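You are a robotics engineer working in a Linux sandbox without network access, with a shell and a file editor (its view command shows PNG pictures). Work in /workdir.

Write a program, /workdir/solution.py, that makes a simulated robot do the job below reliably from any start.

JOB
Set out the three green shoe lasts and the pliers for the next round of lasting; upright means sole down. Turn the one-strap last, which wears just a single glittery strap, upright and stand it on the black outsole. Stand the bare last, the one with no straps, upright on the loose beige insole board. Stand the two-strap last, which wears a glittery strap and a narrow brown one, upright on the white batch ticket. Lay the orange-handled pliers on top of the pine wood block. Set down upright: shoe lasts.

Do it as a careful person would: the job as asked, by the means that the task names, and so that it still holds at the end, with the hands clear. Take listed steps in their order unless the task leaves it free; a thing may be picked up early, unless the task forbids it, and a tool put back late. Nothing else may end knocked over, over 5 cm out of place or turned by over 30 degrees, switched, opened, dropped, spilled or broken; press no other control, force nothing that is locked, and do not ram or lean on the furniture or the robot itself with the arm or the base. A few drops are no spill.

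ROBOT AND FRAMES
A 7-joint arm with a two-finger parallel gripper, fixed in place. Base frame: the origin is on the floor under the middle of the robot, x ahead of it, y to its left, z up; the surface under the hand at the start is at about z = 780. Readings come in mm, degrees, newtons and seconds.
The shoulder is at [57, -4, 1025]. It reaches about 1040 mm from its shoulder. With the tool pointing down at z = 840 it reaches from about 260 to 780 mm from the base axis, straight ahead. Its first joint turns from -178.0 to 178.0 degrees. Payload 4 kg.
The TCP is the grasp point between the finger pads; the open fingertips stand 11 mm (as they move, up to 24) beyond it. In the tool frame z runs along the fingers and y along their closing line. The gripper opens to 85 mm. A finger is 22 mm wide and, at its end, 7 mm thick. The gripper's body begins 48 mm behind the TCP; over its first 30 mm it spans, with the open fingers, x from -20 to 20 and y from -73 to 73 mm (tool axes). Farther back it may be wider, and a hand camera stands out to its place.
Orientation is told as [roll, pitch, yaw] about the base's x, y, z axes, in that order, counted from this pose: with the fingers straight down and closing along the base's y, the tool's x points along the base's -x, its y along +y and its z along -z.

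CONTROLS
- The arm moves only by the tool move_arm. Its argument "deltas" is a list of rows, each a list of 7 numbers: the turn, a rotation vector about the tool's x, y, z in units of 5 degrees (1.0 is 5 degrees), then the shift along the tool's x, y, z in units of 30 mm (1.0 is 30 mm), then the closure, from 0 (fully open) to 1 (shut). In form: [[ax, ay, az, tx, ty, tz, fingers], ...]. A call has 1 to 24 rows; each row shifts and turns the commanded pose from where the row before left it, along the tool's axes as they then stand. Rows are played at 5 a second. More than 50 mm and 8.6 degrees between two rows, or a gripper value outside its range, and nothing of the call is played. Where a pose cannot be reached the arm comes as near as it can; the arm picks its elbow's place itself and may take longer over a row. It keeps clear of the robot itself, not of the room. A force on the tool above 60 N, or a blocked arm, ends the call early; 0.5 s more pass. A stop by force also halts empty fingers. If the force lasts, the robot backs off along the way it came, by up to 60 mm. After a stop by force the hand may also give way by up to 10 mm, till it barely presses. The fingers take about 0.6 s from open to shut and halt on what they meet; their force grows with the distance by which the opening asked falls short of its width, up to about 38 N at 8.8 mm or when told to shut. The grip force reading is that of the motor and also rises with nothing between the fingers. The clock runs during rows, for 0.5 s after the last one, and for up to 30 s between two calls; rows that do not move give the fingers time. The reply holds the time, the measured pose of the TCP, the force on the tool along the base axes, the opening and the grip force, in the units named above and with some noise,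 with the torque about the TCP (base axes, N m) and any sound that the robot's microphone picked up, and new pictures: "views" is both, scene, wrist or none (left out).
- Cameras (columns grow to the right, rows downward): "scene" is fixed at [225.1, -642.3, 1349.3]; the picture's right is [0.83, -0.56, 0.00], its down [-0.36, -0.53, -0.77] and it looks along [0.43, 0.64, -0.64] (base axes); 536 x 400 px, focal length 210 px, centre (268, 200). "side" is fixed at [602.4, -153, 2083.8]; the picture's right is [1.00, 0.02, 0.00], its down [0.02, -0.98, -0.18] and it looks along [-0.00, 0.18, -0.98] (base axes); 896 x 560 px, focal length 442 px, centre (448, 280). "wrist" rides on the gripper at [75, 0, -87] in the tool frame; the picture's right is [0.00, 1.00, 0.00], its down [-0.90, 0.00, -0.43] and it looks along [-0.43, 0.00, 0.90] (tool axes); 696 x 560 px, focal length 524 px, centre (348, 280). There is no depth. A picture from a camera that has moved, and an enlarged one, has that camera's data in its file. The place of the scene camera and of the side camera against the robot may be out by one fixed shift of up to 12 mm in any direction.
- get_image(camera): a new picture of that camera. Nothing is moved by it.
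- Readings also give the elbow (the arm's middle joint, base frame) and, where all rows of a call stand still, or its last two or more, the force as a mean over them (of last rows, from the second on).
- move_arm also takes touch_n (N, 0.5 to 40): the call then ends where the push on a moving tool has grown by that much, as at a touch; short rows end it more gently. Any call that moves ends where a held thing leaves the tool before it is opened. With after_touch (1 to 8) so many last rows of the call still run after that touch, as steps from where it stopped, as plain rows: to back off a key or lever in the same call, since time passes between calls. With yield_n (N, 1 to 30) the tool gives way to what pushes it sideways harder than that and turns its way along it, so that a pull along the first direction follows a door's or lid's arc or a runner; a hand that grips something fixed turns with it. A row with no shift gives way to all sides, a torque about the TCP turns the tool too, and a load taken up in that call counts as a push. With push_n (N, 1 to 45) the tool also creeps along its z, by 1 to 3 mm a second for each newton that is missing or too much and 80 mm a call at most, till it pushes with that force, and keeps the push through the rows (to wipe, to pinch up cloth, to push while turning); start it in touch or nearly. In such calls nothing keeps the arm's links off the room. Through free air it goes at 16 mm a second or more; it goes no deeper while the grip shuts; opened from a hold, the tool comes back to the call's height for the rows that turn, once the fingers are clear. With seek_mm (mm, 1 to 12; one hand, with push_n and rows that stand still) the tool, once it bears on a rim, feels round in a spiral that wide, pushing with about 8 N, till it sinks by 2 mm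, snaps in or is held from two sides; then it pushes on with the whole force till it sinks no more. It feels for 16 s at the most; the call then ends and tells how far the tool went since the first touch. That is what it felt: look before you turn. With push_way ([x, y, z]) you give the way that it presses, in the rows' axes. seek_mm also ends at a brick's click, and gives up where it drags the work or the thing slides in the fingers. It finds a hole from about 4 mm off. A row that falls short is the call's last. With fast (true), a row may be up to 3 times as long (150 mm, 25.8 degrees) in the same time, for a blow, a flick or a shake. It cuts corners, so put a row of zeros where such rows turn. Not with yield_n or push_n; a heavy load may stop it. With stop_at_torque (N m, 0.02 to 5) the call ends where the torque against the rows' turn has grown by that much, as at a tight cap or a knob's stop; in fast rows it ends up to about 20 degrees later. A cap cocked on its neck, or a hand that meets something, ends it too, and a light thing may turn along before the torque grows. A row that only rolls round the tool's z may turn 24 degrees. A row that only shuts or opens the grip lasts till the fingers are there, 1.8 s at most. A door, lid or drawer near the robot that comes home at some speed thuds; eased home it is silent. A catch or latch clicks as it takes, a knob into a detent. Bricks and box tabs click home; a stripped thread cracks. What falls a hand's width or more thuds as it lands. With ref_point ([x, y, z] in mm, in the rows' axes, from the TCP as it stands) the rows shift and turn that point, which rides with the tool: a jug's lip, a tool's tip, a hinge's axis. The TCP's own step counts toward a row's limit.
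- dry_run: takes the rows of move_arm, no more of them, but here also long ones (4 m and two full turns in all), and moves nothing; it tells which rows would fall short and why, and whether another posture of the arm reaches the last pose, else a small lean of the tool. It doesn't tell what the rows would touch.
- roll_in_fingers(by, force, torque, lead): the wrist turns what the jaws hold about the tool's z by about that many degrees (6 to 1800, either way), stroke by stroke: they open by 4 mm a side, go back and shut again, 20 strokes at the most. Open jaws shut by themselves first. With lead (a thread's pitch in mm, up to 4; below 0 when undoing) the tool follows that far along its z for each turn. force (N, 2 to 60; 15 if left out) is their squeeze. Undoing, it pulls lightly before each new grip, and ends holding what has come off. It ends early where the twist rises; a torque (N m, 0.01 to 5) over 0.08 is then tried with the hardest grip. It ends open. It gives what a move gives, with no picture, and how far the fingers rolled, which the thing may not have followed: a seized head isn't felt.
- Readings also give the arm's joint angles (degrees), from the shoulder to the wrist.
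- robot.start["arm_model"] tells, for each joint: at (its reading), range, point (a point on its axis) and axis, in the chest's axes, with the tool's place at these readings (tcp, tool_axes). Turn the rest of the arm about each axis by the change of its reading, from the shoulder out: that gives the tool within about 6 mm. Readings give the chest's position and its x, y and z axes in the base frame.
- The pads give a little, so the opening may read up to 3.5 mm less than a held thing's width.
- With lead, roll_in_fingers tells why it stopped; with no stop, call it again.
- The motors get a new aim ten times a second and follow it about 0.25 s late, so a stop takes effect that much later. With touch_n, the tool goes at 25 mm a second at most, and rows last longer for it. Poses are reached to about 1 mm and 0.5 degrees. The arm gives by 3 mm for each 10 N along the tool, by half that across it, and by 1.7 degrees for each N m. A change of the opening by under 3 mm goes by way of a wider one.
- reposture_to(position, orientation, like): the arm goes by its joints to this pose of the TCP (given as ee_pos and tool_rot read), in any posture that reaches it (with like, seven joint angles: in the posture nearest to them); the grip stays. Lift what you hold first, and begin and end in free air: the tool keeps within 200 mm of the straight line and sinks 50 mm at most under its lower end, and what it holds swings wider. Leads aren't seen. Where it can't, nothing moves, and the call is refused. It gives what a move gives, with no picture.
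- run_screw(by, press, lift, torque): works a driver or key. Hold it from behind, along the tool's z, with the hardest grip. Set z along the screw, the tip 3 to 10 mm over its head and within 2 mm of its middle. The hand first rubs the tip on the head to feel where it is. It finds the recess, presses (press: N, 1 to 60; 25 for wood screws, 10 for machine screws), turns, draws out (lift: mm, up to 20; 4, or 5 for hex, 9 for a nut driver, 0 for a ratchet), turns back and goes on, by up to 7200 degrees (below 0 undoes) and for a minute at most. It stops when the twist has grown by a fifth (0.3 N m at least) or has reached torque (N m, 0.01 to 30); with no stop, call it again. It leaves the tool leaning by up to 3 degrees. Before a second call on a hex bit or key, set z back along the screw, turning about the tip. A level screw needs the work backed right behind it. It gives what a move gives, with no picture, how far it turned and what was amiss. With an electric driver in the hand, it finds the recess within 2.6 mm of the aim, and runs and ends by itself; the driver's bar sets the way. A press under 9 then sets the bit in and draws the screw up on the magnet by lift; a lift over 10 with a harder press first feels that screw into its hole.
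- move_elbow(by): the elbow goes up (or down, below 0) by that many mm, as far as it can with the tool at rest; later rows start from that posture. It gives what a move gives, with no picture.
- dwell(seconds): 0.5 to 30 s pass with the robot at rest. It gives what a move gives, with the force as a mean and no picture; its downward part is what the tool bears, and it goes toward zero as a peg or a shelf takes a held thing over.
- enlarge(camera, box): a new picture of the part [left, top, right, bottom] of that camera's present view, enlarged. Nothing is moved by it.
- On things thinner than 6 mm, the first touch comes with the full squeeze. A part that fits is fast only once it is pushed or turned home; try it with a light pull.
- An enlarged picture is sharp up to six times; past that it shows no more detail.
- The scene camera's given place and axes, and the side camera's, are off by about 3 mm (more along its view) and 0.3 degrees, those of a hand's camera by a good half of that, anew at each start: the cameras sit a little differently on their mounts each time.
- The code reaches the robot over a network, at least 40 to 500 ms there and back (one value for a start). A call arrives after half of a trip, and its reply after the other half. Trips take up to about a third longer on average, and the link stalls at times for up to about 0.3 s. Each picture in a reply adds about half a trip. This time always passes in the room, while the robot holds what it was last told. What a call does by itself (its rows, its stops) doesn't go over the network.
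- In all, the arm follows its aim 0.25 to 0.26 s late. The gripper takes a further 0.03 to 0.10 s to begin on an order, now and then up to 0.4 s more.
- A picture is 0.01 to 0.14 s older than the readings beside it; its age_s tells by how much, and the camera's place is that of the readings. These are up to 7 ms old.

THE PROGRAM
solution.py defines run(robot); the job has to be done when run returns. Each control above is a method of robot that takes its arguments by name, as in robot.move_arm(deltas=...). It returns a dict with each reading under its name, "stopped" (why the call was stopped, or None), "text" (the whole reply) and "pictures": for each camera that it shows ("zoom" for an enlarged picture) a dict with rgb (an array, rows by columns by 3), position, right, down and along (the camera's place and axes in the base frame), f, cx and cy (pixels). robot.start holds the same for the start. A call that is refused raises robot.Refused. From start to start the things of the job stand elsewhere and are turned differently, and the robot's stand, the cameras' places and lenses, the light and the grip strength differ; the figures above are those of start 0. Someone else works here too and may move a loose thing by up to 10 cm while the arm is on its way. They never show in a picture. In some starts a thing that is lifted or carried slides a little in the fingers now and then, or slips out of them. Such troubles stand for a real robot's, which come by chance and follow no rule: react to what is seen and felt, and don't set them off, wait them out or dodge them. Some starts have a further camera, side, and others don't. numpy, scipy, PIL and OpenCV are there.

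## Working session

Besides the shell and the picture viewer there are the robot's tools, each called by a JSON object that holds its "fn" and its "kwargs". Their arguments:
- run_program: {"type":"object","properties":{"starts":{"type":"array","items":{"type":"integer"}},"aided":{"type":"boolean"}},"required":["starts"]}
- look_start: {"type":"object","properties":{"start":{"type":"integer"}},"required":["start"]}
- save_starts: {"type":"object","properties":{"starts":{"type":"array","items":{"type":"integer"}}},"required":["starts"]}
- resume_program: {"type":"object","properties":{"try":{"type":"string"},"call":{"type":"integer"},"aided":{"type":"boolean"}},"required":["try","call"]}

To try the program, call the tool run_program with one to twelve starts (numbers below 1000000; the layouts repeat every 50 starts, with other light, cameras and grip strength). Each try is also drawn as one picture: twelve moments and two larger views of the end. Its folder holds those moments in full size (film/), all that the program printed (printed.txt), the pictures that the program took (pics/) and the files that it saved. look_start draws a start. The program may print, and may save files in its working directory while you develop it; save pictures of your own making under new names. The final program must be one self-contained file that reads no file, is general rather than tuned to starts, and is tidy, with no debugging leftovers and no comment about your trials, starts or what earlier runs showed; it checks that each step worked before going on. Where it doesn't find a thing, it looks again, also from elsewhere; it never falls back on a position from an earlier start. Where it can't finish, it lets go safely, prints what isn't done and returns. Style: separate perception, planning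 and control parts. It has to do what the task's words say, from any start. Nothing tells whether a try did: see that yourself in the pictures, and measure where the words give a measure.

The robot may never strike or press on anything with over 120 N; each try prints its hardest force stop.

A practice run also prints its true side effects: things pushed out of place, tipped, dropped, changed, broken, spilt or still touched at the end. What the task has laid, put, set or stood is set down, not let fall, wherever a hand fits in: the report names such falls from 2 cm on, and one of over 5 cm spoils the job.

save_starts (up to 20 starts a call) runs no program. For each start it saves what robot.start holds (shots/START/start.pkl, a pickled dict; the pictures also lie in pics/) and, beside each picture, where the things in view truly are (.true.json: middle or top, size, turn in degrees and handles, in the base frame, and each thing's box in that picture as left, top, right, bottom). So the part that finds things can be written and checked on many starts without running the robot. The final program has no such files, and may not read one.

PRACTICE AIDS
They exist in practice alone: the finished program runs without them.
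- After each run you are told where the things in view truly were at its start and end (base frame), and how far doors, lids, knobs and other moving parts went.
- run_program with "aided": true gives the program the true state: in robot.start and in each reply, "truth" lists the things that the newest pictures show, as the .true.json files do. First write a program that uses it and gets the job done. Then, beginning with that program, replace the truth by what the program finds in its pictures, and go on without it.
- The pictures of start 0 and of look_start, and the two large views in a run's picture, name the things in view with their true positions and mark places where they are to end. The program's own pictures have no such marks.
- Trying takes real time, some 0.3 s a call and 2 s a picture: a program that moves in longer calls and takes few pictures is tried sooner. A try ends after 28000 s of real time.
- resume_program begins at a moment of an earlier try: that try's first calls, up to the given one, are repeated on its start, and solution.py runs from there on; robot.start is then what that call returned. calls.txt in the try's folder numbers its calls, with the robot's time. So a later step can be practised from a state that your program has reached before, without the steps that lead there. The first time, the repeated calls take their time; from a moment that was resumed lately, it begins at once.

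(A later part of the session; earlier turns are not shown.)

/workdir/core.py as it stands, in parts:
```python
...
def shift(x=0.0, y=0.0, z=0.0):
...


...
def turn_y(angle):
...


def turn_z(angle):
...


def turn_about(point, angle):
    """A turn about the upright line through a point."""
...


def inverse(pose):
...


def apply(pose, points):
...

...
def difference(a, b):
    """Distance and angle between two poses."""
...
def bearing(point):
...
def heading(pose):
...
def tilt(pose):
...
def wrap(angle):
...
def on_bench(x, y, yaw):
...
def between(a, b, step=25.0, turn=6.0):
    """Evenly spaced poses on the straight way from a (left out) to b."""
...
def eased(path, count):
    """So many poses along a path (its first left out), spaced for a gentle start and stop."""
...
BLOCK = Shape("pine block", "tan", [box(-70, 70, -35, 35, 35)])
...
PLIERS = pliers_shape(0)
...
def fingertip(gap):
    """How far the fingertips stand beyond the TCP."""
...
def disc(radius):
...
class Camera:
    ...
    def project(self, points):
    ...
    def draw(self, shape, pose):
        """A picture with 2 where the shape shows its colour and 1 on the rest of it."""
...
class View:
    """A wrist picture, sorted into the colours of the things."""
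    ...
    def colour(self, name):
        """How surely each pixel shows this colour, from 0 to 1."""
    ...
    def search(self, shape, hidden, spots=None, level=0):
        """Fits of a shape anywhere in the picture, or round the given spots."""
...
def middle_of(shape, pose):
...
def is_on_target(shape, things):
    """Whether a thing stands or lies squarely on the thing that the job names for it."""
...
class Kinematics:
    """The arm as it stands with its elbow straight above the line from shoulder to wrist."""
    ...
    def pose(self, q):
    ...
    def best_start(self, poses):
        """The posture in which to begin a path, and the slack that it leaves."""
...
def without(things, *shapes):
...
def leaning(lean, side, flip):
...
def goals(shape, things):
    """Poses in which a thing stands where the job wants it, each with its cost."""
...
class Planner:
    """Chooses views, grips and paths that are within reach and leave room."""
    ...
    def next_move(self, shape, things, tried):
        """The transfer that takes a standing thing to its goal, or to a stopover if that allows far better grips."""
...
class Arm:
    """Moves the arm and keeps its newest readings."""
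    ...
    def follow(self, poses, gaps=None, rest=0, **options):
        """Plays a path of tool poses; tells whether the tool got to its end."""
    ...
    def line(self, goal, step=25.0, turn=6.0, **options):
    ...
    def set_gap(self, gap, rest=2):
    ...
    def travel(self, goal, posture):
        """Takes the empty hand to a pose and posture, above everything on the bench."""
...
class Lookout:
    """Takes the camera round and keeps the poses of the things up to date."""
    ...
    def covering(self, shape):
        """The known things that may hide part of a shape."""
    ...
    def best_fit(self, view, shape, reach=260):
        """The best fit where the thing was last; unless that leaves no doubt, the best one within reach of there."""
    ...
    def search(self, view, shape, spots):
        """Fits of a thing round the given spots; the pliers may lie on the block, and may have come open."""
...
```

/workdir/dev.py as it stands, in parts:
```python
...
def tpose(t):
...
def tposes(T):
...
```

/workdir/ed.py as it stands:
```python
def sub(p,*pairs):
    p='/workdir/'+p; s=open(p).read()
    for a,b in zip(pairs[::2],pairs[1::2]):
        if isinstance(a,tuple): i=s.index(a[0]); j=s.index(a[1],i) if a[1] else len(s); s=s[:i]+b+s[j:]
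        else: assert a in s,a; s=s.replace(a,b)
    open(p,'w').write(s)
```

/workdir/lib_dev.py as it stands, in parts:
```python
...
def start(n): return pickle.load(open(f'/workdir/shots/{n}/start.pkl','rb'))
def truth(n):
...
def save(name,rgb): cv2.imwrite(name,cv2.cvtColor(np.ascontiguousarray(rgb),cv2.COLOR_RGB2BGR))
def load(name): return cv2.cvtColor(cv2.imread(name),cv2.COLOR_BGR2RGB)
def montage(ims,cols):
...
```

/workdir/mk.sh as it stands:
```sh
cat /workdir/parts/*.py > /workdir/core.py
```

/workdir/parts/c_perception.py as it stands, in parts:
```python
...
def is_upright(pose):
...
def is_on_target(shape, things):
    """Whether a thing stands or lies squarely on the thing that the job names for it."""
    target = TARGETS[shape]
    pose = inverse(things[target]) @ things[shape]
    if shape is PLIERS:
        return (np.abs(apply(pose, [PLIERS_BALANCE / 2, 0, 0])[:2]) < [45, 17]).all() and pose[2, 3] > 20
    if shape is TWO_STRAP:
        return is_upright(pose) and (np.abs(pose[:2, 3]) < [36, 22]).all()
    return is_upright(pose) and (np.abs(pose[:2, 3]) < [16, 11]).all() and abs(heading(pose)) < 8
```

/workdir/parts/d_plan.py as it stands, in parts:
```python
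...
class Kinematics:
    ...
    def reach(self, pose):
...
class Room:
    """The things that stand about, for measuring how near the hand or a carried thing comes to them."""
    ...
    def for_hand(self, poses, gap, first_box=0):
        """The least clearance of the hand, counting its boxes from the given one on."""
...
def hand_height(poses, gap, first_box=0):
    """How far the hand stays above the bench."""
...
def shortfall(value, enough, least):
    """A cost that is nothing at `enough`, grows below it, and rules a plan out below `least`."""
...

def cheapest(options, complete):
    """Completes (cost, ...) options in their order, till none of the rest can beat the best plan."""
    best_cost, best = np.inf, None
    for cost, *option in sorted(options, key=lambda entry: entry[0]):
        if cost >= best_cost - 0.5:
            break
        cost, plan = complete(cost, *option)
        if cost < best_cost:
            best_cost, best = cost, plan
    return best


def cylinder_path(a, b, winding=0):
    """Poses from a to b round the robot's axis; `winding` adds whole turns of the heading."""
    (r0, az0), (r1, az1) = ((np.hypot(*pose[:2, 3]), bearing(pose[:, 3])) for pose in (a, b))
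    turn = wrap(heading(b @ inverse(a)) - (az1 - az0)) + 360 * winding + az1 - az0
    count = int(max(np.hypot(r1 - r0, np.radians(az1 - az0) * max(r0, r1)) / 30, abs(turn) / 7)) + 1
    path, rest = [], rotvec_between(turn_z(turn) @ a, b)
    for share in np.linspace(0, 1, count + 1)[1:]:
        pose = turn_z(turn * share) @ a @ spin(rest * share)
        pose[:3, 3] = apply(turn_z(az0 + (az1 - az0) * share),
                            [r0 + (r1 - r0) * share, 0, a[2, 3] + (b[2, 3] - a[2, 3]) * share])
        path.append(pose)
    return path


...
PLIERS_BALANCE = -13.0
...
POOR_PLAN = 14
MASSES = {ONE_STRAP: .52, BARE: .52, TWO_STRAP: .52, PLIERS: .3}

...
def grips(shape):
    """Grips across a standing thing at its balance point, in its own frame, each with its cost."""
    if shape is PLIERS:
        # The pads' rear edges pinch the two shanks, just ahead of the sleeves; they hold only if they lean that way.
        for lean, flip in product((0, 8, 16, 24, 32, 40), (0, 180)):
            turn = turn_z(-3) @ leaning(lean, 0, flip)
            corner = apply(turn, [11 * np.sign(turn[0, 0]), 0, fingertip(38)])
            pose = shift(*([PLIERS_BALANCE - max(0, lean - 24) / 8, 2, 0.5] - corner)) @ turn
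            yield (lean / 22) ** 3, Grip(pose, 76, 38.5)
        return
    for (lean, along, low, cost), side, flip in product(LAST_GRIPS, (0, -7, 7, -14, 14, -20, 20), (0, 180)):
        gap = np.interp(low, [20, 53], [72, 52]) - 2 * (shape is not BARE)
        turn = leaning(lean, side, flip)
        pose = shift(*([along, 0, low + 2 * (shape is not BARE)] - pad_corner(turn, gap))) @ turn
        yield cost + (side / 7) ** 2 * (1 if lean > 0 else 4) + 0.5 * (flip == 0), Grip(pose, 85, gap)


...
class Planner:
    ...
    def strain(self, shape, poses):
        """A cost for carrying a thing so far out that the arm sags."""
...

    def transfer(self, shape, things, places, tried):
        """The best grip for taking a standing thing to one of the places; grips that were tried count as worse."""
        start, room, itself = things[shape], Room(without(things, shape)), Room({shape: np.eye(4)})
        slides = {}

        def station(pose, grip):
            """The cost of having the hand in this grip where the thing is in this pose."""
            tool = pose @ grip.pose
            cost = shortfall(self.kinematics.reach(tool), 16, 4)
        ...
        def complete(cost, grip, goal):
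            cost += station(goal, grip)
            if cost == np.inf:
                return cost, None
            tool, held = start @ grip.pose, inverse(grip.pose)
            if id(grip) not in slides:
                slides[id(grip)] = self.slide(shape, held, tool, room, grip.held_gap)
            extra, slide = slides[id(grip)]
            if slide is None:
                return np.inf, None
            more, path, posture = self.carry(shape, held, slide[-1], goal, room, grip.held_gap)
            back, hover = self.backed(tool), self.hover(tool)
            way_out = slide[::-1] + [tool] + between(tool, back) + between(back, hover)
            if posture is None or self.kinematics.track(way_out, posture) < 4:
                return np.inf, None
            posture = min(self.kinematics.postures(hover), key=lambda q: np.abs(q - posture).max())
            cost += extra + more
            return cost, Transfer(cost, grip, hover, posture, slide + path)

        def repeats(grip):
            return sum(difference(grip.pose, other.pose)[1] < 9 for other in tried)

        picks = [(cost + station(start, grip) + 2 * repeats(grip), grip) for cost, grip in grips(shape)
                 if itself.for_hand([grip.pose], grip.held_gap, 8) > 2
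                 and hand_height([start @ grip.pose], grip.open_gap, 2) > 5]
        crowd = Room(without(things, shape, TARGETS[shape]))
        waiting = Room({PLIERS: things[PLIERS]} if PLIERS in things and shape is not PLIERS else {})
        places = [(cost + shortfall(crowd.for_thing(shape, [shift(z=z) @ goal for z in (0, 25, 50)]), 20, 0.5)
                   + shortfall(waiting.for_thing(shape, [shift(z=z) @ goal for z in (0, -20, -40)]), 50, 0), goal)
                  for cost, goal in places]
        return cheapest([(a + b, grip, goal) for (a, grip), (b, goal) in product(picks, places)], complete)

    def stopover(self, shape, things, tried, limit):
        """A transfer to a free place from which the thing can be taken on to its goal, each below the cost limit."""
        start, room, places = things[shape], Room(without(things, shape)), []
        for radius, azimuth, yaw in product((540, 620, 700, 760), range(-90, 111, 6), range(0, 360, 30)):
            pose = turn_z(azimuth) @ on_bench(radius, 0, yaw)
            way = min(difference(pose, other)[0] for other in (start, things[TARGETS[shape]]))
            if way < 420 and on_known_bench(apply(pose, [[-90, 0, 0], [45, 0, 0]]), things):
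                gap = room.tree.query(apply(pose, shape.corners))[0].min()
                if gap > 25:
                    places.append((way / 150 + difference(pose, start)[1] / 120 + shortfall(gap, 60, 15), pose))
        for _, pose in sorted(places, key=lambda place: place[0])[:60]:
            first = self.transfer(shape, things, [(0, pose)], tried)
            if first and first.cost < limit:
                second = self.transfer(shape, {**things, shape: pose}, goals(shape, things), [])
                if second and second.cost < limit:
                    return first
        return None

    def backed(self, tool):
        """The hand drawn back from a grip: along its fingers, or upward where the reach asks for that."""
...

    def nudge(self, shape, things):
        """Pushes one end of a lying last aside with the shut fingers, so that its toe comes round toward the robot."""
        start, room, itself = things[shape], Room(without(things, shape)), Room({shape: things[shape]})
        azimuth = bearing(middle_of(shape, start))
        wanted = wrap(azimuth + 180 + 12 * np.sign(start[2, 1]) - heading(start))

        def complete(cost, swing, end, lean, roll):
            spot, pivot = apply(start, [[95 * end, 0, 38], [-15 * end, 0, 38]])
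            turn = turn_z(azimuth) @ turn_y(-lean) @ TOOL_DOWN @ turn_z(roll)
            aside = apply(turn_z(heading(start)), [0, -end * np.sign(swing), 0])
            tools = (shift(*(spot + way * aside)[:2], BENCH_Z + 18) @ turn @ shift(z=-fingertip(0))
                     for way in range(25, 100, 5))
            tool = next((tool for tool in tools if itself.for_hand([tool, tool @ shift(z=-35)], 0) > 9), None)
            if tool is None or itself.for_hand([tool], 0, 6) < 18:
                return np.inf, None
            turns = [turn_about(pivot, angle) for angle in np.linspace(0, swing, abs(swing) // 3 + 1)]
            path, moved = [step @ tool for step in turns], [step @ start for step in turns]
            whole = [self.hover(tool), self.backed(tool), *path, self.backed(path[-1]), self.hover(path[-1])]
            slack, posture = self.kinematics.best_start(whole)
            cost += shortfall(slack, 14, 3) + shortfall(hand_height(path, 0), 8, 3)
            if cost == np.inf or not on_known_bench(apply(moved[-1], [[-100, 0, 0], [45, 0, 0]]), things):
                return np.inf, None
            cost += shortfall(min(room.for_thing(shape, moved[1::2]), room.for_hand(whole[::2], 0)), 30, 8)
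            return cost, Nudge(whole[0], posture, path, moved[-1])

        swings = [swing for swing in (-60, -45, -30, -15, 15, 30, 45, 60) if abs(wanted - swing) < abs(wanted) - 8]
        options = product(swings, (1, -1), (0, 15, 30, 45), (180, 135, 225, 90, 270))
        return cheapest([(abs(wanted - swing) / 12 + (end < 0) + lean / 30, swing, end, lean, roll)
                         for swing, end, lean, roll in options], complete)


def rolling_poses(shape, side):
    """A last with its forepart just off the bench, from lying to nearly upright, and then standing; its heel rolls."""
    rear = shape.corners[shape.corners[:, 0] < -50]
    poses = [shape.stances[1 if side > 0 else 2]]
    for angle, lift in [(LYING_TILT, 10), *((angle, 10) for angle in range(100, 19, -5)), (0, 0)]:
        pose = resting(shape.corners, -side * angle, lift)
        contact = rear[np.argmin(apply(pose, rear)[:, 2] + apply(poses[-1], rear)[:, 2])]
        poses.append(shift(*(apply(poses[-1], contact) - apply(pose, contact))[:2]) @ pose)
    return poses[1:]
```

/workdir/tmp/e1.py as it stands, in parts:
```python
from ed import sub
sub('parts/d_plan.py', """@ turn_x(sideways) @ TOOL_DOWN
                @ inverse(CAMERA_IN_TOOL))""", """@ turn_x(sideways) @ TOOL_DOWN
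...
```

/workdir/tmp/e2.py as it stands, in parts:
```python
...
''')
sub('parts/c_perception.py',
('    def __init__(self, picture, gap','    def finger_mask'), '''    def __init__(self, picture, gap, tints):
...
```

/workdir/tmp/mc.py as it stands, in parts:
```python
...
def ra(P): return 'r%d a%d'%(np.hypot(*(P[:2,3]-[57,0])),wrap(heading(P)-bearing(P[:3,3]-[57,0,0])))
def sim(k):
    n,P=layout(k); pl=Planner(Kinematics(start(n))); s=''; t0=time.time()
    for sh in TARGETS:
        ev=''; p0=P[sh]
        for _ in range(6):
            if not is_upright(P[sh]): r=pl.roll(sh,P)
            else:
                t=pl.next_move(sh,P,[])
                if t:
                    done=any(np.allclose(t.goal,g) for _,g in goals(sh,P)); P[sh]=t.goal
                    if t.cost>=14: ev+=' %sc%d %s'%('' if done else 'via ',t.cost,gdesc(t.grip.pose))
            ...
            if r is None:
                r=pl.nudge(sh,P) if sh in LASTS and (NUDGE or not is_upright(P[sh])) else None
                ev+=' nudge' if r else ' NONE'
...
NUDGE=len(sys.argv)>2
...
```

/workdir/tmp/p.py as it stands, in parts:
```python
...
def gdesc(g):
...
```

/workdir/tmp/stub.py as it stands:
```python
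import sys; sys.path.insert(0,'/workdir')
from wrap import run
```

```bash
cd /workdir && tail -24 runs/047_start32/log.txt | cut -c1-170; cat tmp/mc0.txt | tail -n +8; uptime; ps aux | grep mc.py | head -4 | cut -c1-100
```

```text
 72 240   touch [281.9, 412.2, 836.5] [0.7, 0.1, -4.3] 67.6 [([272.0, 439.0, 839.0], 7)]
 79 251 set_out bare last moves 1 ====== 
 85 266 approach two-strap last l20 s0 T True
 88 275 set_gap 66 F32 
 91 285 carry True gap 66 f-6.8 
 92 288   touch [611.6, 229.3, 828.6] [0.1, -0.5, -4.3] 65.8 [([593.0, 248.0, 833.0], 1)]
 97 297 set_out two-strap last moves 1 ====== (7s)
106 339 approach pliers l0 s0 H True
110 351 set_gap 38 F32 
113 362 carry True gap 38 f-1.9 
115 366   touch [703.9, -96.9, 803.0] [-1.1, -0.7, -2.0] 37.9 [([697.0, -73.0, 787.0], 0)]
126 419 approach pliers l32 s-2 T False
136 470 approach pliers l32 s-2 H True
140 482 set_gap 38 F32 
144 498 carry True gap 36 f-3.6 
146 505   touch [1024.7, 24.2, 843.5] [0.6, -0.7, -0.3] 34.6 [([1016.0, 27.0, 823.0], 4)]
152 521 best_fit pliers 0.65 seen 0.61 [1018 25 815] y178 t0 d8 (7s)
152 521 set_out pliers moves 3 ====== (726s)
154 533 set_out one-strap last moves 0 ====== 
156 539 set_out bare last moves 0 ====== 
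158 545 set_out two-strap last moves 0 ====== 
160 553 set_out pliers moves 0 ====== (8s)
161 563 PRINT Done: the three lasts and the pliers are set out.
161 563 END one [-1 -2  4] y1 t0; bar [-1 -8  4] y-1 t0; two [-13   1   0] y180 t0; pli [36 10 35] y46 t0;
 02:51:49 up  3:26,  0 users,  load average: 2.07, 1.93, 1.82
agent     4270  0.0  0.0   4320  2640 ?        S    02:51   0:00 grep mc.py
```

```bash
cd /workdir && pkill -f mc.py; tail -28 runs/045_start32/calls.txt | awk '{printf "%s:%s:%s ",$1,$2,substr($4,1,4)}'; ls runs/045_start32/pics/*.png | tail -8; ./py -c "
from dev import *
fs=sorted(glob.glob('runs/045_start32/pics/*.png'))[-8:]
save('tmp/m.png',montage([cv2.resize(load(f),(348,280),interpolation=cv2.INTER_AREA) for f in fs],4))"
```

```text
127:431.6:move 128:431.8:get_ 129:434.2:move 130:437.7:move 131:441.5:move 132:443.4:move 133:447.8:move 134:452.2:move 135:456.7:move 136:459.2:move 137:461.2:move 138:463.3:move 139:464.7:move 140:465.8:move 141:471.4:move 142:473.6:move 143:476.2:move 144:477.5:move 145:477.8:get_ 146:492.3:move 147:492.6:get_ 148:498.1:move 149:498.4:get_ 150:503.8:move 151:504.0:get_ 152:511.3:move 153:511.5:get_ 154:523.2:move runs/045_start32/pics/148_wrist.png
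runs/045_start32/pics/150_wrist.png
runs/045_start32/pics/157_wrist.png
runs/045_start32/pics/176_wrist.png
runs/045_start32/pics/178_wrist.png
runs/045_start32/pics/181_wrist.png
runs/045_start32/pics/183_wrist.png
runs/045_start32/pics/185_wrist.png
```

View /workdir/tmp/m.png

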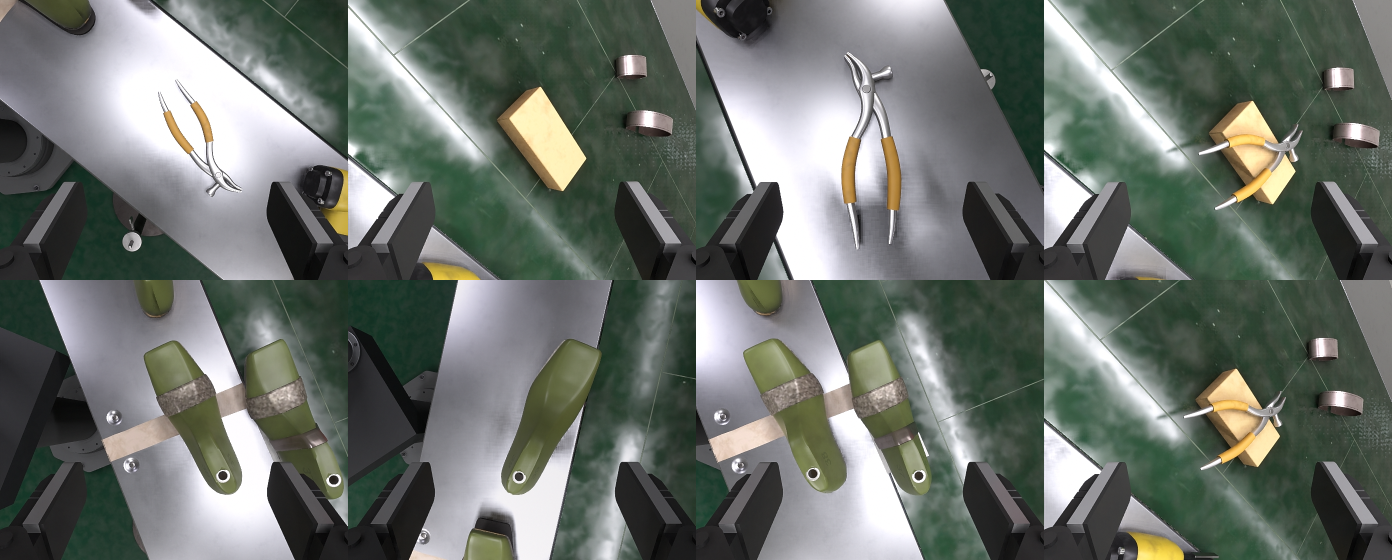

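```bash
cd /workdir && cat > solution.py <<'E'
def run(robot):
    print(robot.start['text'][:600])
    o=robot.get_image(camera='wrist'); print([(t['centre'],t['tilt']) for t in o['truth'] if 'plier' in t['name']])
E
```

```text
(no output)
```

{"fn": "resume_program", "kwargs": {"try": "045_start32", "call": 136, "aided": true}}

```text
start 32: the program crashed; ended at 456 s after 1 calls; force stops 0; side effects: pliers is still touched; pliers jaw is still touched; picture: runs/048_start32/film.png
truly, at the start (base frame, mm): one-strap shoe last middle [766.0, 353.0, 812.0], turned -116.0 degrees; right outsole middle [465.0, 195.0, 782.0], turned 137.0 degrees; left-foot bare last middle [349.0, 737.0, 830.0], turned 149.0 degrees; left insole board middle [271.0, 436.0, 804.0], turned 123.0 degrees; two-strap shoe last middle [475.0, 436.0, 832.0], turned 142.0 degrees; batch ticket middle [602.0, 238.0, 781.0], turned -43.0 degrees; lasting pliers middle [734.0, -153.0, 787.0], turned 55.0 degrees; pine test block middle [1047.0, 7.0, 797.0], turned 132.0 degrees
truly, at the end (base frame, mm): one-strap shoe last middle [464.0, 198.0, 836.0], turned 136.0 degrees; right outsole middle [465.0, 195.0, 782.0], turned 137.0 degrees; left-foot bare last middle [274.0, 438.0, 834.0], turned 123.0 degrees; left insole board middle [271.0, 436.0, 804.0], turned 123.0 degrees; two-strap shoe last middle [592.0, 247.0, 833.0], turned 137.0 degrees; batch ticket middle [602.0, 238.0, 781.0], turned -43.0 degrees; lasting pliers middle [1018.0, 27.0, 859.0], turned 178.0 degrees; pine test block middle [1047.0, 7.0, 797.0], turned 132.0 degrees; pliers handle middle [1021.0, 14.0, 861.0], turned to -0.0 degrees (shut 0.0, open 32.0); safety foot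 middle [983.0, -187.0, 796.0], slid to -0.0 (shut 0.0, open 5.0); air stapler middle [894.0, -247.0, 801.0], turned 144.0 degrees; stapler trigger middle [915.0, -227.0, 800.0], turned to -0.0 degrees (shut 0.0, open 24.0); short heel band middle [1271.0, 152.0, 798.0]; long heel band middle [1315.0, 41.0, 811.0]; medium heel band middle [1037.0, 349.0, 804.0]; magazine cover middle [935.0, -305.0, 799.0], slid to 0.0 (shut 0.0, open 105.0)
truly, parts that move: pliers handle turns from 0 (shut) to 32 (open) degrees: 1.5 at the start, -0 to 1.5 on the way, -0 at the end; stapler trigger turns from 0 (shut) to 24 (open) degrees: -0 at the start, -0 to -0 on the way, -0 at the end; magazine cover slides from 0 (shut) to 105 (open) mm: 0 at the start, 0 to 0 on the way, 0 at the end; safety foot slides from 0 (shut) to 5 (open) mm: -0 at the start, -0 to -0 on the way, -0 at the end; staple carton flap turns from 0 (shut) to 88 (open) degrees: 86 at the start, 86 to 86 on the way, 86 at the end
time_s: 455.0
ee_pos: [1022.6, 24.3, 889.9]
tool_rot: [-2.5, 61.5, 173.1]
ft_force: [-0.2, -0.8, -2.8]
wrist_torque: [-0.04, 0.0, -0.01]
finger_gap: 35.5
finger_force: 30.6
joint angles: [3.3, 72.2, -0.7, 39.5, 45.4, 9.8, -49.4]
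elbow: [456.2, 16.0, 1153.0]
joints allow a turn about the tool's z of: [200.0, -240.0]
chest position: [0.1, 0.2, 1024.7]
chest axes: [[1.0, 0.0, -0.0001], [0.0, 1.0, 0.0], [0.0001, 0.0, 1.0]]
Traceback (most recent call last):
  File "solution.py", line 3, in run
    o=robot.get_image(camera='wrist'); print([(t['centre'],t['tilt']) for t in o['truth'] if 'plier' in t['name']])
                                                           ~^^^^^^^^
KeyError: 'tilt'
```

```bash
cd /workdir && cp tmp/stub.py solution.py; cat > tmp/k.py <<'E'
from dev import *
def pic(f):
    d=json.load(open(f+'.json')); d=d.get('camera',d) if isinstance(d.get('camera'),dict) else d
    d['rgb']=load(f+'.png'); return d
fs=[f[:-4] for f in sorted(glob.glob('runs/045_start32/pics/*wrist.png'))]
g=[]; [View(pic(f),85,g) for f in fs[:10]]
T=tposes(truth(32)); ims=[]
for f in (fs[-5],fs[-1]):
    v=View(pic(f),85,g); L=Lookout(None,None); L.things={BLOCK:T[BLOCK],PLIERS:shift(1018,27,815)@turn_z(178)}
    fit=L.best_fit(v,PLIERS); print(fit.pose[:3,3],heading(fit.pose),fit[2:],(inverse(T[BLOCK])@fit.pose)[:3,3],is_on_target(PLIERS,{BLOCK:T[BLOCK],PLIERS:fit.pose}))
    for form in [PLIERS]+PLIERS.other_forms:
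        print('  ',[(x.pose[:3,3].round().tolist(),round(heading(x.pose)),round(float(x.agreement),2),round(float(x.seen),2)) for x in v.search(form,without(L.covering(PLIERS),BLOCK),[middle_of(PLIERS,L.things[PLIERS])],level=35)])
    c=v.camera.project(T[BLOCK][:3,3]).astype(int); sl=np.s_[c[1]-130:c[1]+130,c[0]-130:c[0]+130]
    d=v.camera.draw(PLIERS,fit.pose); im=np.uint8(v.rgb); im[d>cv2.erode(d,disc(1))]=(0,0,255)
    ims+=[im[sl],np.uint8(255*v.colour('orange')[sl])]
save('tmp/m.png',montage(ims,4))
E
./py tmp/k.py
```

```text
[1032.8    1.1  815. ] -160.82203908512423 (np.float32(0.6692217), np.float32(0.704395)) [ 5.1 14.5 35. ] True
   [([996.0, 3.0, 815.0], -2, 0.59, 0.69), ([972.0, 18.0, 815.0], 39, 0.34, 0.3), ([1052.0, 6.0, 815.0], -175, 0.44, 0.78)]
   [([1038.0, 6.0, 815.0], -155, 0.56, 0.68), ([1000.0, -0.0, 815.0], 0, 0.52, 0.69), ([993.0, -28.0, 815.0], 39, 0.47, 0.63)]
   [([1033.0, 1.0, 815.0], -161, 0.67, 0.7), ([987.0, -15.0, 815.0], 7, 0.5, 0.63)]
   [([1003.0, -13.0, 815.0], -1, 0.49, 0.77), ([1025.0, -0.0, 815.0], -150, 0.4, 0.63)]
   [([1009.0, -14.0, 815.0], 7, 0.35, 0.76), ([988.0, -10.0, 815.0], 41, 0.33, 0.37), ([1030.0, 19.0, 815.0], -159, 0.33, 0.63), ([1019.0, 38.0, 815.0], -121, 0.32, 0.54)]
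[1030.9    1.4  815. ] -160.5326978066768 (np.float32(0.6994425), np.float32(0.7063721)) [ 6.6 15.8 35. ] True
   [([996.0, 4.0, 815.0], -4, 0.59, 0.69), ([1045.0, 2.0, 815.0], 178, 0.48, 0.78)]
   [([1039.0, 5.0, 815.0], -156, 0.59, 0.7), ([1001.0, -0.0, 815.0], -1, 0.49, 0.69), ([993.0, -27.0, 815.0], 37, 0.48, 0.64)]
   [([1031.0, 1.0, 815.0], -161, 0.7, 0.71), ([987.0, -17.0, 815.0], 9, 0.49, 0.63)]
   [([1002.0, -13.0, 815.0], 0, 0.48, 0.76), ([1025.0, -1.0, 815.0], -152, 0.42, 0.65)]
   [([1009.0, -14.0, 815.0], 6, 0.36, 0.76), ([995.0, -1.0, 815.0], 37, 0.31, 0.3), ([1025.0, -3.0, 815.0], -145, 0.32, 0.65)]
```

View /workdir/tmp/m.png

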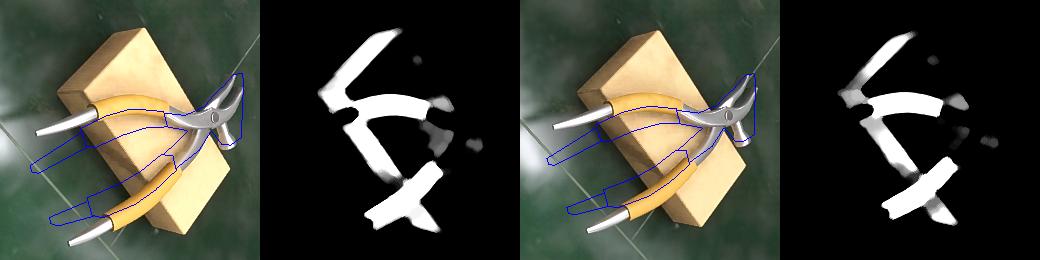

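```bash
cd /workdir && cat > solution.py <<'E'
def run(robot):
    print(robot.start['stopped'],robot.start['text'][:200].replace('\n','; '))
E
```

```text
(no output)
```

{"fn": "resume_program", "kwargs": {"try": "045_start32", "call": 137}}

```text
start 32: the program ran to its end; ended at 457 s after 0 calls; force stops 0; side effects: none; picture: runs/049_start32/film.png
truly, at the start (base frame, mm): one-strap shoe last middle [766.0, 353.0, 812.0], turned -116.0 degrees; right outsole middle [465.0, 195.0, 782.0], turned 137.0 degrees; left-foot bare last middle [349.0, 737.0, 830.0], turned 149.0 degrees; left insole board middle [271.0, 436.0, 804.0], turned 123.0 degrees; two-strap shoe last middle [475.0, 436.0, 832.0], turned 142.0 degrees; batch ticket middle [602.0, 238.0, 781.0], turned -43.0 degrees; lasting pliers middle [734.0, -153.0, 787.0], turned 55.0 degrees; pine test block middle [1047.0, 7.0, 797.0], turned 132.0 degrees
truly, at the end (base frame, mm): one-strap shoe last middle [464.0, 198.0, 836.0], turned 136.0 degrees; right outsole middle [465.0, 195.0, 782.0], turned 137.0 degrees; left-foot bare last middle [274.0, 438.0, 834.0], turned 123.0 degrees; two-strap shoe last middle [592.0, 247.0, 833.0], turned 137.0 degrees; batch ticket middle [602.0, 238.0, 781.0], turned -43.0 degrees; lasting pliers middle [1007.0, 34.0, 822.0], turned 175.0 degrees; pine test block middle [1047.0, 7.0, 797.0], turned 132.0 degrees; pliers handle middle [1012.0, 12.0, 821.0], turned to 10.0 degrees (shut 0.0, open 32.0); air stapler middle [894.0, -247.0, 801.0], turned 144.0 degrees; stapler trigger middle [915.0, -227.0, 800.0], turned to -0.0 degrees (shut 0.0, open 24.0); short heel band middle [1271.0, 152.0, 798.0]; long heel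 band middle [1315.0, 41.0, 811.0]; medium heel band middle [1037.0, 349.0, 804.0]; magazine cover middle [935.0, -305.0, 799.0], slid to 0.0 (shut 0.0, open 105.0); staple carton middle [972.0, -328.0, 791.0], turned -102.0 degrees; air coupler middle [828.0, -344.0, 800.0], turned 144.0 degrees
truly, parts that move: pliers handle turns from 0 (shut) to 32 (open) degrees: -0 at the start, -0 to 10 on the way, 10 at the end; stapler trigger turns from 0 (shut) to 24 (open) degrees: -0 at the start, -0 to -0 on the way, -0 at the end; magazine cover slides from 0 (shut) to 105 (open) mm: 0 at the start, 0 to 0 on the way, 0 at the end
None time_s: 456.8; ee_pos: [1022.1, 24.5, 890.1]; tool_rot: [-2.5, 61.9, 173.1]; ft_force: [-0.2, -0.8, 0.1]; mean force: [-0.19, -0.09, -0.36]; wrist_torque: [-0.01, 0.0, -0.05]; finger_gap: 84.9; finger_force:
```

```bash
cd /workdir && grep -n 'pliers\|carry\|touch\|set_gap' runs/043_start108/log.txt | tail -14 | cut -c1-150; cat exp_pliers.py | tail -32 | cut -c1-220
```

```text
16: 87 296 set_gap 61 F21 
17: 91 312 carry True gap 61 f-5.4 
18: 92 315   touch [558.1, 222.4, 842.0] [-0.8, 0.3, -5.0] 60.6 [([542.0, 235.0, 833.0], 1)]
20:104 357 approach pliers l0 s0 H True
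21:108 369 set_gap 38 F20 
22:110 378 carry True gap 38 f-3.2 
23:112 382   touch [756.8, 103.2, 803.5] [0.5, -0.5, -2.3] 38.2 [([756.0, 79.0, 787.0], 0)]
24:121 415 approach pliers l32 s-2 H True
25:125 427 set_gap 38 F21 
26:129 444 carry True gap 38 f-3.0 
28:136 463 best_fit pliers 0.59 seen 0.65 [980 160 815] y-175 t0 d9 (6s)
29:136 463 set_out pliers moves 2 ====== (49s)
33:144 496 set_out pliers moves 0 ====== (7s)
34:145 506 PRINT Done: the three lasts and the pliers are set out.
        for flip in (0,180):
            turn=turn_z(yaw)@leaning(lean,0,flip); g=shift(*([x,4,z]-apply(turn,[11*np.sign(turn[0,0]),0,fingertip(w)])))@turn; tool=P@g
            hover=shift(z=40)@tool@shift(z=-30)
            s,q=K.best_start([hover,tool]+(cylinder_path(tool,home@g) if extra else []))
            if s>4 and hand_height([tool],og,2)>3 and (best is None or s>best[0]): best=s,q,tool,hover,g
        if best is None: return None,None
        s,q,tool,hover,g=best
        arm.closure=1-og/85
        if difference(arm.aim,hover)[1]>50 or not arm.has_posture(q): arm.travel(hover,q)
        else: arm.line(hover)
        arm.line(tool,12,rest=2)
        arm.set_gap(0,rest=3); return tool,g
    for x,lean,yaw,z in TRIALS:
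        t=tr() or t; P=tpose(t); P[2,3]=780
        if t['tilt']>90: log('flipped'); return
        if difference(P,home)[1]>35 or difference(P,home)[0]>60:
            tool,g=grab(-13,0,-8,0,P,True)
            if tool is None: log('cannot'); return
            arm.line(shift(z=20)@tool,8); arm.follow(cylinder_path(arm.aim,shift(z=20)@home@g)); arm.line(home@g,5,touch_n=5); arm.set_gap(62); arm.line(shift(z=60)@arm.aim)
            t=tr() or t; P=tpose(t); P[2,3]=780
        tool,g=grab(x,lean,yaw,z,P)
        if tool is None: log(x,lean,'unreachable'); continue
        g1=arm.gap; dz=arm.pose[2,3]-tool[2,3]
        ok=arm.line(shift(z=40)@tool,8,rest=2)
        g2=arm.gap
        if ok: ok=arm.follow([shift(20,0,45)@tool,shift(-20,0,45)@tool]*8+[shift(0,0,40)@tool],rest=6)
        t=tr() or t
        log(x,lean,yaw,z,'ok' if ok else 'LOST','gap %.1f %.1f %.1f'%(g1,g2,arm.gap),'F%d dz %.1f'%(arm.reply['finger_force'],dz),'tilt',t['tilt'],'moved',apply(inverse(P),t['centre']),'yaw %d'%wrap(t['yaw']-heading(P)))
        back=home@turn_z(-wrap(t['yaw']-heading(P)))@g if ok and t['tilt']<20 else tool
        if ok: arm.line(shift(z=40)@back); arm.line(back,5,touch_n=5)
        arm.set_gap(62); arm.line(shift(z=60)@arm.aim)
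TRIALS=[(x,l,-10,0) for l in (0,12,25,40,55) for x in (-17,-13,-9,-5,-1)]
```

```bash
cd /workdir && cat > exp_hold.py <<'E'
import core
from dev import *
def run(robot):
  S=robot.start
  if 'arm_model' not in S: S={**start(8),**S}
  class R:
        start=S; Refused=robot.Refused
        def __getattr__(s,k): return getattr(robot,k)
  arm=core.Arm(R()); K=arm.kinematics; out=open('log.txt','w')
  def log(*a): print(*a,file=out,flush=True)
  def tr():
        for cam in ('wrist','scene'):
            o=robot.get_image(camera=cam); t=[t for t in o['truth'] if t['name']=='lasting pliers']
            if t: return t[0]
  t=tr(); home=on_bench(*tpose(t)[:2,3],heading(tpose(t)))
  def grab(x,lean,P):
        turn=turn_z(-3)@leaning(lean,0,0); corner=apply(turn,[11*np.sign(turn[0,0]),0,fingertip(38)])
        g=shift(*([x,2,.5]-corner))@turn; tool=P@g; hover=shift(z=30)@tool@shift(z=-30)
        s,q=K.best_start([hover,tool]); arm.closure=.1
        if difference(arm.aim,hover)[1]>50 or difference(arm.aim,hover)[0]>200: arm.travel(hover,q)
        else: arm.line(hover,rest=1)
        arm.line(tool,12,rest=2); arm.set_gap(0,rest=3); return tool,g
  for x,lean,pitch in TRIALS:
        t=tr() or t; P=tpose(t); P[2,3]=780
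        if t['tilt']>90: log('flipped'); return
        if dirty(P,home):
            tool,g=grab(-13,16,P); arm.line(shift(z=15)@tool,8); arm.line(shift(z=15)@home@g,15); arm.line(home@g,4,touch_n=5); arm.set_gap(70); arm.line(shift(z=50)@arm.aim)
            t=tr() or t; P=tpose(t); P[2,3]=780
        tool,g=grab(x,lean,P); g1=arm.gap
        goal=home@shift(-13,0,6)@turn_y(pitch)@shift(13,0,-6); up=shift(z=12-(apply(goal,PLIERS.corners)[:,2].min()-780))@goal@g
        ok=arm.line(shift(z=15)@tool,5) and arm.follow(eased([arm.aim]+between(arm.aim,up),18)); g2=arm.gap; n=0
        while ok and n<5:
            ok=arm.follow(eased([arm.aim,shift(0,70*(-1)**n*(n<4),0)@up],14)); n+=ok
        t=tr() or t; g3=arm.gap; tl=t['tilt']; res='ok' if ok else 'LOST %d'%n
        if ok:
            arm.line(shift(z=-10)@goal@g,2.5,touch_n=7); res+=' down %.0f gap %.0f'%((arm.pose-goal@g)[2,3],arm.gap)
        arm.follow([arm.aim]*5,np.linspace(arm.gap+4,76,5),rest=1); arm.line(shift(z=30)@arm.aim@shift(z=-40))
        t=tr() or t; Q=inverse(home)@tpose(t); last[0]=not ok or arm.gap<5 or 'gap 0' in res
        log('x%d l%d p%d'%(x,lean,pitch),res,'| gaps %.1f %.1f %.1f'%(g1,g2,g3),'tilt',tl,'end',Q[:2,3].round(),round(heading(Q)))
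last=[False]
def dirty(P,home): return last[0] or difference(P,home)[0]>25 or difference(P,home)[1]>12
TRIALS=[(x,l,p) for l,p in ((32,30),(40,20),(24,30),(46,15)) for x in (-18,-14,-10,-5,0,6)]
E
cat > solution.py <<'E'
import sys; sys.path.insert(0,'/workdir')
from exp_hold import run
E
sh mk.sh
```

```text
(no output)
```

{"fn": "resume_program", "kwargs": {"try": "043_start108", "call": 121, "aided": true}}

```text
start 108: the program crashed; ended at 1174 s after 455 calls; force stops 0; side effects: none; picture: runs/050_start108/film.png
truly, at the start (base frame, mm): one-strap shoe last middle [766.0, 424.0, 812.0], turned -116.0 degrees; right outsole middle [444.0, 117.0, 782.0], turned -45.0 degrees; left-foot bare last middle [319.0, 751.0, 830.0], turned 126.0 degrees; left insole board middle [138.0, 558.0, 804.0], turned -10.0 degrees; two-strap shoe last middle [579.0, 573.0, 832.0], turned 41.0 degrees; batch ticket middle [549.0, 224.0, 781.0], turned -38.0 degrees; lasting pliers middle [729.0, 69.0, 787.0], turned -45.0 degrees; pine test block middle [1020.0, 162.0, 797.0], turned 5.0 degrees
truly, at the end (base frame, mm): one-strap shoe last middle [446.0, 118.0, 836.0], turned -45.0 degrees; right outsole middle [444.0, 117.0, 782.0], turned -45.0 degrees; left-foot bare last middle [134.0, 560.0, 834.0], turned -11.0 degrees; left insole board middle [138.0, 558.0, 804.0], turned -10.0 degrees; two-strap shoe last middle [543.0, 235.0, 833.0], turned 143.0 degrees; batch ticket middle [546.0, 224.0, 781.0], turned -38.0 degrees; lasting pliers middle [786.0, 107.0, 787.0], turned -42.0 degrees; pine test block middle [1020.0, 162.0, 797.0], turned 5.0 degrees; pliers handle middle [797.0, 132.0, 786.0], turned to 14.6 degrees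 (shut 0.0, open 32.0); air stapler middle [894.0, -176.0, 801.0], turned 144.0 degrees; air coupler middle [828.0, -273.0, 800.0], turned 144.0 degrees; magazine cover middle [935.0, -234.0, 799.0], slid to 0.0 (shut 0.0, open 105.0); staple carton middle [972.0, -257.0, 791.0], turned -102.0 degrees; medium heel band middle [1037.0, 420.0, 804.0]
truly, parts that move: pliers handle turns from 0 (shut) to 32 (open) degrees: 1.5 at the start, -0 to 32 on the way, 14.6 at the end; safety foot slides from 0 (shut) to 5 (open) mm: -0 at the start, -0 to -0 on the way, -0 at the end; magazine cover slides from 0 (shut) to 105 (open) mm: 0 at the start, 0 to 0 on the way, 0 at the end; staple carton flap turns from 0 (shut) to 88 (open) degrees: 86 at the start, 86 to 86 on the way, 86 at the end
Traceback (most recent call last):
  File "/workdir/exp_hold.py", line 29, in run
    tool,g=grab(x,lean,P); g1=arm.gap
           ~~~~^^^^^^^^^^
  File "/workdir/exp_hold.py", line 20, in grab
    if difference(arm.aim,hover)[1]>50 or difference(arm.aim,hover)[0]>200: arm.travel(hover,q)
                                                                            ~~~~~~~~~~^^^^^^^^^
  File "/workdir/core.py", line 1075, in travel
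    direct, ends = kinematics.swing(self.nominal(), posture), hand_height([self.aim, goal], FULL_GAP)
                   ~~~~~~~~~~~~~~~~^^^^^^^^^^^^^^^^^^^^^^^^^
  File "/workdir/core.py", line 627, in swing
    count = int(np.ceil(np.abs(q_to - q_from).max() / 4)) + 1
                               ~~~~~^~~~~~~~
TypeError: unsupported operand type(s) for -: 'NoneType' and 'float'
```

```bash
cd /workdir && cat runs/050_start108/log.txt
```

```text
x-18 l32 p30 LOST 1 | gaps 38.6 38.0 38.0 tilt 30 end [-24.  -5.] 5
x-14 l32 p30 LOST 0 | gaps 38.4 38.4 38.4 tilt 26 end [-5. -4.] 7
x-10 l32 p30 LOST 0 | gaps 38.2 37.9 37.9 tilt 27 end [-1.  0.] 6
x-5 l32 p30 LOST 0 | gaps 44.8 0.0 0.0 tilt 0 end [11.  1.] 1
x0 l32 p30 LOST 0 | gaps 51.4 0.0 0.0 tilt 0 end [ 8. -2.] 3
x6 l32 p30 LOST 0 | gaps 52.4 0.0 0.0 tilt 0 end [7. 2.] -5
x-18 l40 p20 LOST 1 | gaps 37.6 36.1 35.5 tilt 27 end [ 3. -6.] -4
x-14 l40 p20 LOST 1 | gaps 38.0 37.2 37.2 tilt 22 end [-3.  0.] 2
x-10 l40 p20 LOST 1 | gaps 38.1 38.1 38.1 tilt 20 end [-0. -3.] 4
x-5 l40 p20 LOST 0 | gaps 44.3 0.0 0.0 tilt 0 end [10. 13.] 10
x0 l40 p20 LOST 0 | gaps 48.0 0.0 0.0 tilt 0 end [ 9. -3.] -1
x6 l40 p20 LOST 0 | gaps 53.3 0.1 0.1 tilt 0 end [6. 3.] -2
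x-18 l24 p30 LOST 1 | gaps 37.3 37.3 37.3 tilt 30 end [ 9. -9.] 5
x-14 l24 p30 LOST 1 | gaps 38.7 38.7 38.7 tilt 30 end [-5. -3.] 3
x-10 l24 p30 LOST 1 | gaps 38.5 38.5 38.5 tilt 30 end [11. -2.] 2
x-5 l24 p30 LOST 1 | gaps 44.9 38.6 38.6 tilt 30 end [-5. -1.] 10
x0 l24 p30 LOST 0 | gaps 49.3 0.0 0.0 tilt 0 end [10. -1.] 1
x6 l24 p30 LOST 0 | gaps 51.9 0.0 0.0 tilt 0 end [8. 3.] 0
x-18 l46 p15 LOST 1 | gaps 37.8 35.3 35.3 tilt 20 end [-2.  1.] 1
x-14 l46 p15 LOST 1 | gaps 37.5 36.7 36.7 tilt 20 end [-0.  0.] 2
x-10 l46 p15 LOST 0 | gaps 40.9 0.0 0.0 tilt 0 end [ 8. 10.] 7
x-5 l46 p15 LOST 0 | gaps 44.1 0.1 0.1 tilt 0 end [  7. -18.] -11
x0 l46 p15 LOST 1 | gaps 13.6 12.9 12.9 tilt 25 end [-26.  13.] 13
```

```bash
cd /workdir && cp tmp/stub.py solution.py; cat > tmp/k.py <<'E'
from tmp.p import *
import cProfile,pstats
P=tposes(truth(32)); pl=Planner(Kinematics(start(32)))
for sh in LASTS: P[sh]=goals(sh,P)[0][1]
f=pl.transfer
def tr(sh,th,places,*a):
    t0=time.time(); r=f(sh,th,places,*a); print(len(places),r and round(r.cost,1),r and gdesc(r.grip.pose),'%.1fs'%(time.time()-t0),end='; '); return r
pl.transfer=tr
cProfile.run('pl.next_move(PLIERS,P,[])','/tmp/prof'); print()
pstats.Stats('/tmp/prof').sort_stats('cumtime').print_stats(14)
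E
timeout 570 ./py tmp/k.py | cut -c1-1500 | grep -v '^$' | cut -c1-600
```

```text
288 None None 0.2s; 1 0.5 l8 s0 H 0.1s; 288 15.4 l32 s-2 T 11.0s; 
Tue Dec 22 03:07:43 2026    /tmp/prof
         3803629 function calls (3803354 primitive calls) in 12.430 seconds
   Ordered by: cumulative time
   List reduced from 182 to 14 due to restriction <14>
   ncalls  tottime  percall  cumtime  percall filename:lineno(function)
        1    0.000    0.000   12.430   12.430 {built-in method builtins.exec}
        1    0.000    0.000   12.430   12.430 <string>:1(<module>)
        1    0.000    0.000   12.430   12.430 /workdir/core.py:835(next_move)
        1    0.049    0.049   12.224   12.224 /workdir/core.py:889(stopover)
        3    0.000    0.000   11.309    3.770 /workdir/tmp/k.py:6(tr)
        3    0.022    0.007   11.309    3.770 /workdir/core.py:842(transfer)
     12/3    0.008    0.001   10.941    3.647 /workdir/core.py:670(cheapest)
     4611    0.006    0.000   10.931    0.002 /workdir/core.py:857(complete)
       54    0.002    0.000   10.459    0.194 /workdir/tmp/p.py:14(_carry)
       54    0.047    0.001   10.457    0.194 /workdir/core.py:812(carry)
      615    0.006    0.000    4.056    0.007 /workdir/core.py:605(best_start)
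     1280    0.166    0.000    4.008    0.003 /workdir/core.py:590(track)
    35170    1.821    0.000    3.810    0.000 /workdir/core.py:565(postures)
   148453    0.684    0.000    3.109    0.000 /workdir/core.py:29(spin)
```

```bash
cd /workdir && cat > tmp/e.py <<'E'
from ed import sub
sub('parts/d_plan.py',
('def cheapest(','def cylinder_path'),
'''def cheapest(options, complete, limit=np.inf):
    """Completes (cost, ...) options in their order, till none of the rest can beat the best plan or the limit."""
    best = None
    for cost, *option in sorted(options, key=lambda entry: entry[0]):
        if cost >= limit - 0.5:
            break
        cost, plan = complete(cost, *option)
        if cost < limit:
            limit, best = cost, plan
    return best


''',
'[PLIERS_BALANCE - max(0, lean - 24) / 8, 2, 0.5]','[PLIERS_BALANCE + 1, 2, 0.5]',
('    def transfer(self','            tool, held = start @ grip.pose'),
'''    def station(self, tool, gap, room):
        """The cost of having the hand at a grip, and of its way in and out."""
        cost = shortfall(self.kinematics.reach(tool), 16, 4)
        if cost < np.inf:
            cost += shortfall(self.kinematics.reach(self.backed(tool)), 10, 4)
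            cost += shortfall(room.for_hand([tool @ shift(z=z) for z in (0, -40, -80)], gap, 2), 15, 2)
        return cost

    def picks(self, shape, things):
        """The grips that can be had on a standing thing where it is, each with its cost."""
        start, room, itself = things[shape], Room(without(things, shape)), Room({shape: np.eye(4)})
        picks = [(cost + self.station(start @ grip.pose, grip.open_gap, room), grip) for cost, grip in grips(shape)]
        return [(cost, grip) for cost, grip in picks if cost < np.inf
                and itself.for_hand([grip.pose], grip.held_gap, 8) > 2
                and hand_height([start @ grip.pose], grip.open_gap, 2) > 5]

    def awkwardness(self, shape, things):
        """The cost of the best grip that can be had on a standing thing."""
        return min((cost for cost, _ in self.picks(shape, things)), default=np.inf)

    def transfer(self, shape, things, places, tried, limit=np.inf):
        """The best grip for taking a standing thing to one of the places; grips that were tried count as worse."""
        start, room, slides = things[shape], Room(without(things, shape)), {}

        def complete(cost, grip, goal):
            cost += self.station(goal @ grip.pose, grip.open_gap, room)
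            if cost >= limit or cost + self.strain(shape, [goal @ grip.pose]) >= limit:
                return np.inf, None
''',
('        def repeats(grip)','        crowd = '),
'''        picks = [(cost + 2 * sum(difference(grip.pose, other.pose)[1] < 9 for other in tried), grip)
                 for cost, grip in self.picks(shape, things)]
''',
'in product(picks, places)], complete)','in product(picks, places)], complete, limit)',
('            first = self.transfer(shape, things, [(0, pose)]','        return None\n\n    def backed'),
'''            first = self.transfer(shape, things, [(0, pose)], tried, limit)
            if first and self.transfer(shape, {**things, shape: pose}, goals(shape, things), [], limit):
                return first
''',
('    def nudge(self','            turn = turn_z(azimuth)'),
'''    def nudge(self, shape, things):
        """Pushes one end of a last aside with the shut fingers, so that it comes round to where it can be taken."""
        start, room, itself = things[shape], Room(without(things, shape)), Room({shape: things[shape]})
        azimuth = bearing(middle_of(shape, start))
        toe_in = wrap(azimuth + 180 + 12 * np.round(start[2, 1]) - heading(start))
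        pivots = {end: apply(start, [x, 0, 38]) for end, x in NUDGE_PIVOTS[is_upright(start)].items()}

        def trouble(swing, end):
            """A lying last has to point its toe at the robot; for a standing one, any good grip will do."""
            askew, swung = abs(toe_in - swing) / 12, turn_about(pivots[end], swing) @ start
            return min(self.awkwardness(shape, {**things, shape: swung}), 20 + askew) if is_upright(start) else askew

        def complete(cost, swing, end, lean, roll):
            spot, pivot = apply(start, [95 * end, 0, 38]), pivots[end]
''',
('        swings = [swing for swing in','\n\ndef rolling_poses'),
'''        swings = [(trouble(*swing), *swing) for swing in product((-60, -45, -30, -15, 15, 30, 45, 60), (1, -1))]
        options = product(swings, (0, 15, 30, 45), (180, 135, 225, 90, 270))
        enough = trouble(0, 1) - 0.7
        return cheapest([(cost + (end < 0) + lean / 30, swing, end, lean, roll)
                         for (cost, swing, end), lean, roll in options if cost < enough], complete)
''',
'''MASSES = {ONE''','''# Where along itself a lying (False) or standing (True) last pivots when its toe (1) or its heel (-1) is pushed aside.
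NUDGE_PIVOTS = {False: {1: -15, -1: 15}, True: {1: -90, -1: 30}}
MASSES = {ONE''')
sub('parts/c_perception.py','< [45, 17]).all()','< [52, 23]).all()')
sub('tmp/mc.py',
'''                t=pl.next_move(sh,P,[])
''','''                r=pl.nudge(sh,P) if sh in LASTS and pl.awkwardness(sh,P)>POOR_PLAN else None
                if r: P[sh]=r.end; ev+=' swing '+ra(r.end); continue
                t=pl.next_move(sh,P,[])
''',"if sh in LASTS and (NUDGE or not is_upright(P[sh]))","if not is_upright(P[sh])")
E
./py tmp/e.py; ./py tmp/mc.py '[3,5,7,10,13,20,28]'; cat > tmp/k.py <<'E'
from tmp.mc import *
P=tposes(truth(39)); pl=Planner(Kinematics(start(39))); P[ONE_STRAP]=goals(ONE_STRAP,P)[0][1]
t0=time.time(); r=pl.nudge(BARE,P); print(ra(P[BARE]),ra(r.end),time.time()-t0, apply(inverse(P[BARE]),r.path[0][:3,3]),tilt(r.path[0])); P[BARE]=r.end; t=pl.next_move(BARE,P,[]); print(t.cost,gdesc(t.grip.pose))
E
./py tmp/k.py
```

```text
3 |one r752 a-149->r344 a94 nudge 12s
5 |one r745 a-145->r341 a-119 nudge 13s
7 |bar r874 a75->r603 a16 NONE 11s
10 |one r752 a-149->r440 a103 NONE 38s
13 |one r786 a-162->r404 a142 c24 l12 s14 H 45s
20 |bar r871 a114->r648 a-103 via c15 l40 s20 H 5s
28 |bar r882 a-64->r574 a77 swing r902 a-50 c15 l-52 s-7 T 14sTraceback (most recent call last):
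  File "/workdir/tmp/k.py", line 3, in <module>
    t0=time.time(); r=pl.nudge(BARE,P); print(ra(P[BARE]),ra(r.end),time.time()-t0, apply(inverse(P[BARE]),r.path[0][:3,3]),tilt(r.path[0])); P[BARE]=r.end; t=pl.next_move(BARE,P,[]); print(t.cost,gdesc(t.grip.pose))
                                                             ^^^^^
AttributeError: 'NoneType' object has no attribute 'end'
```

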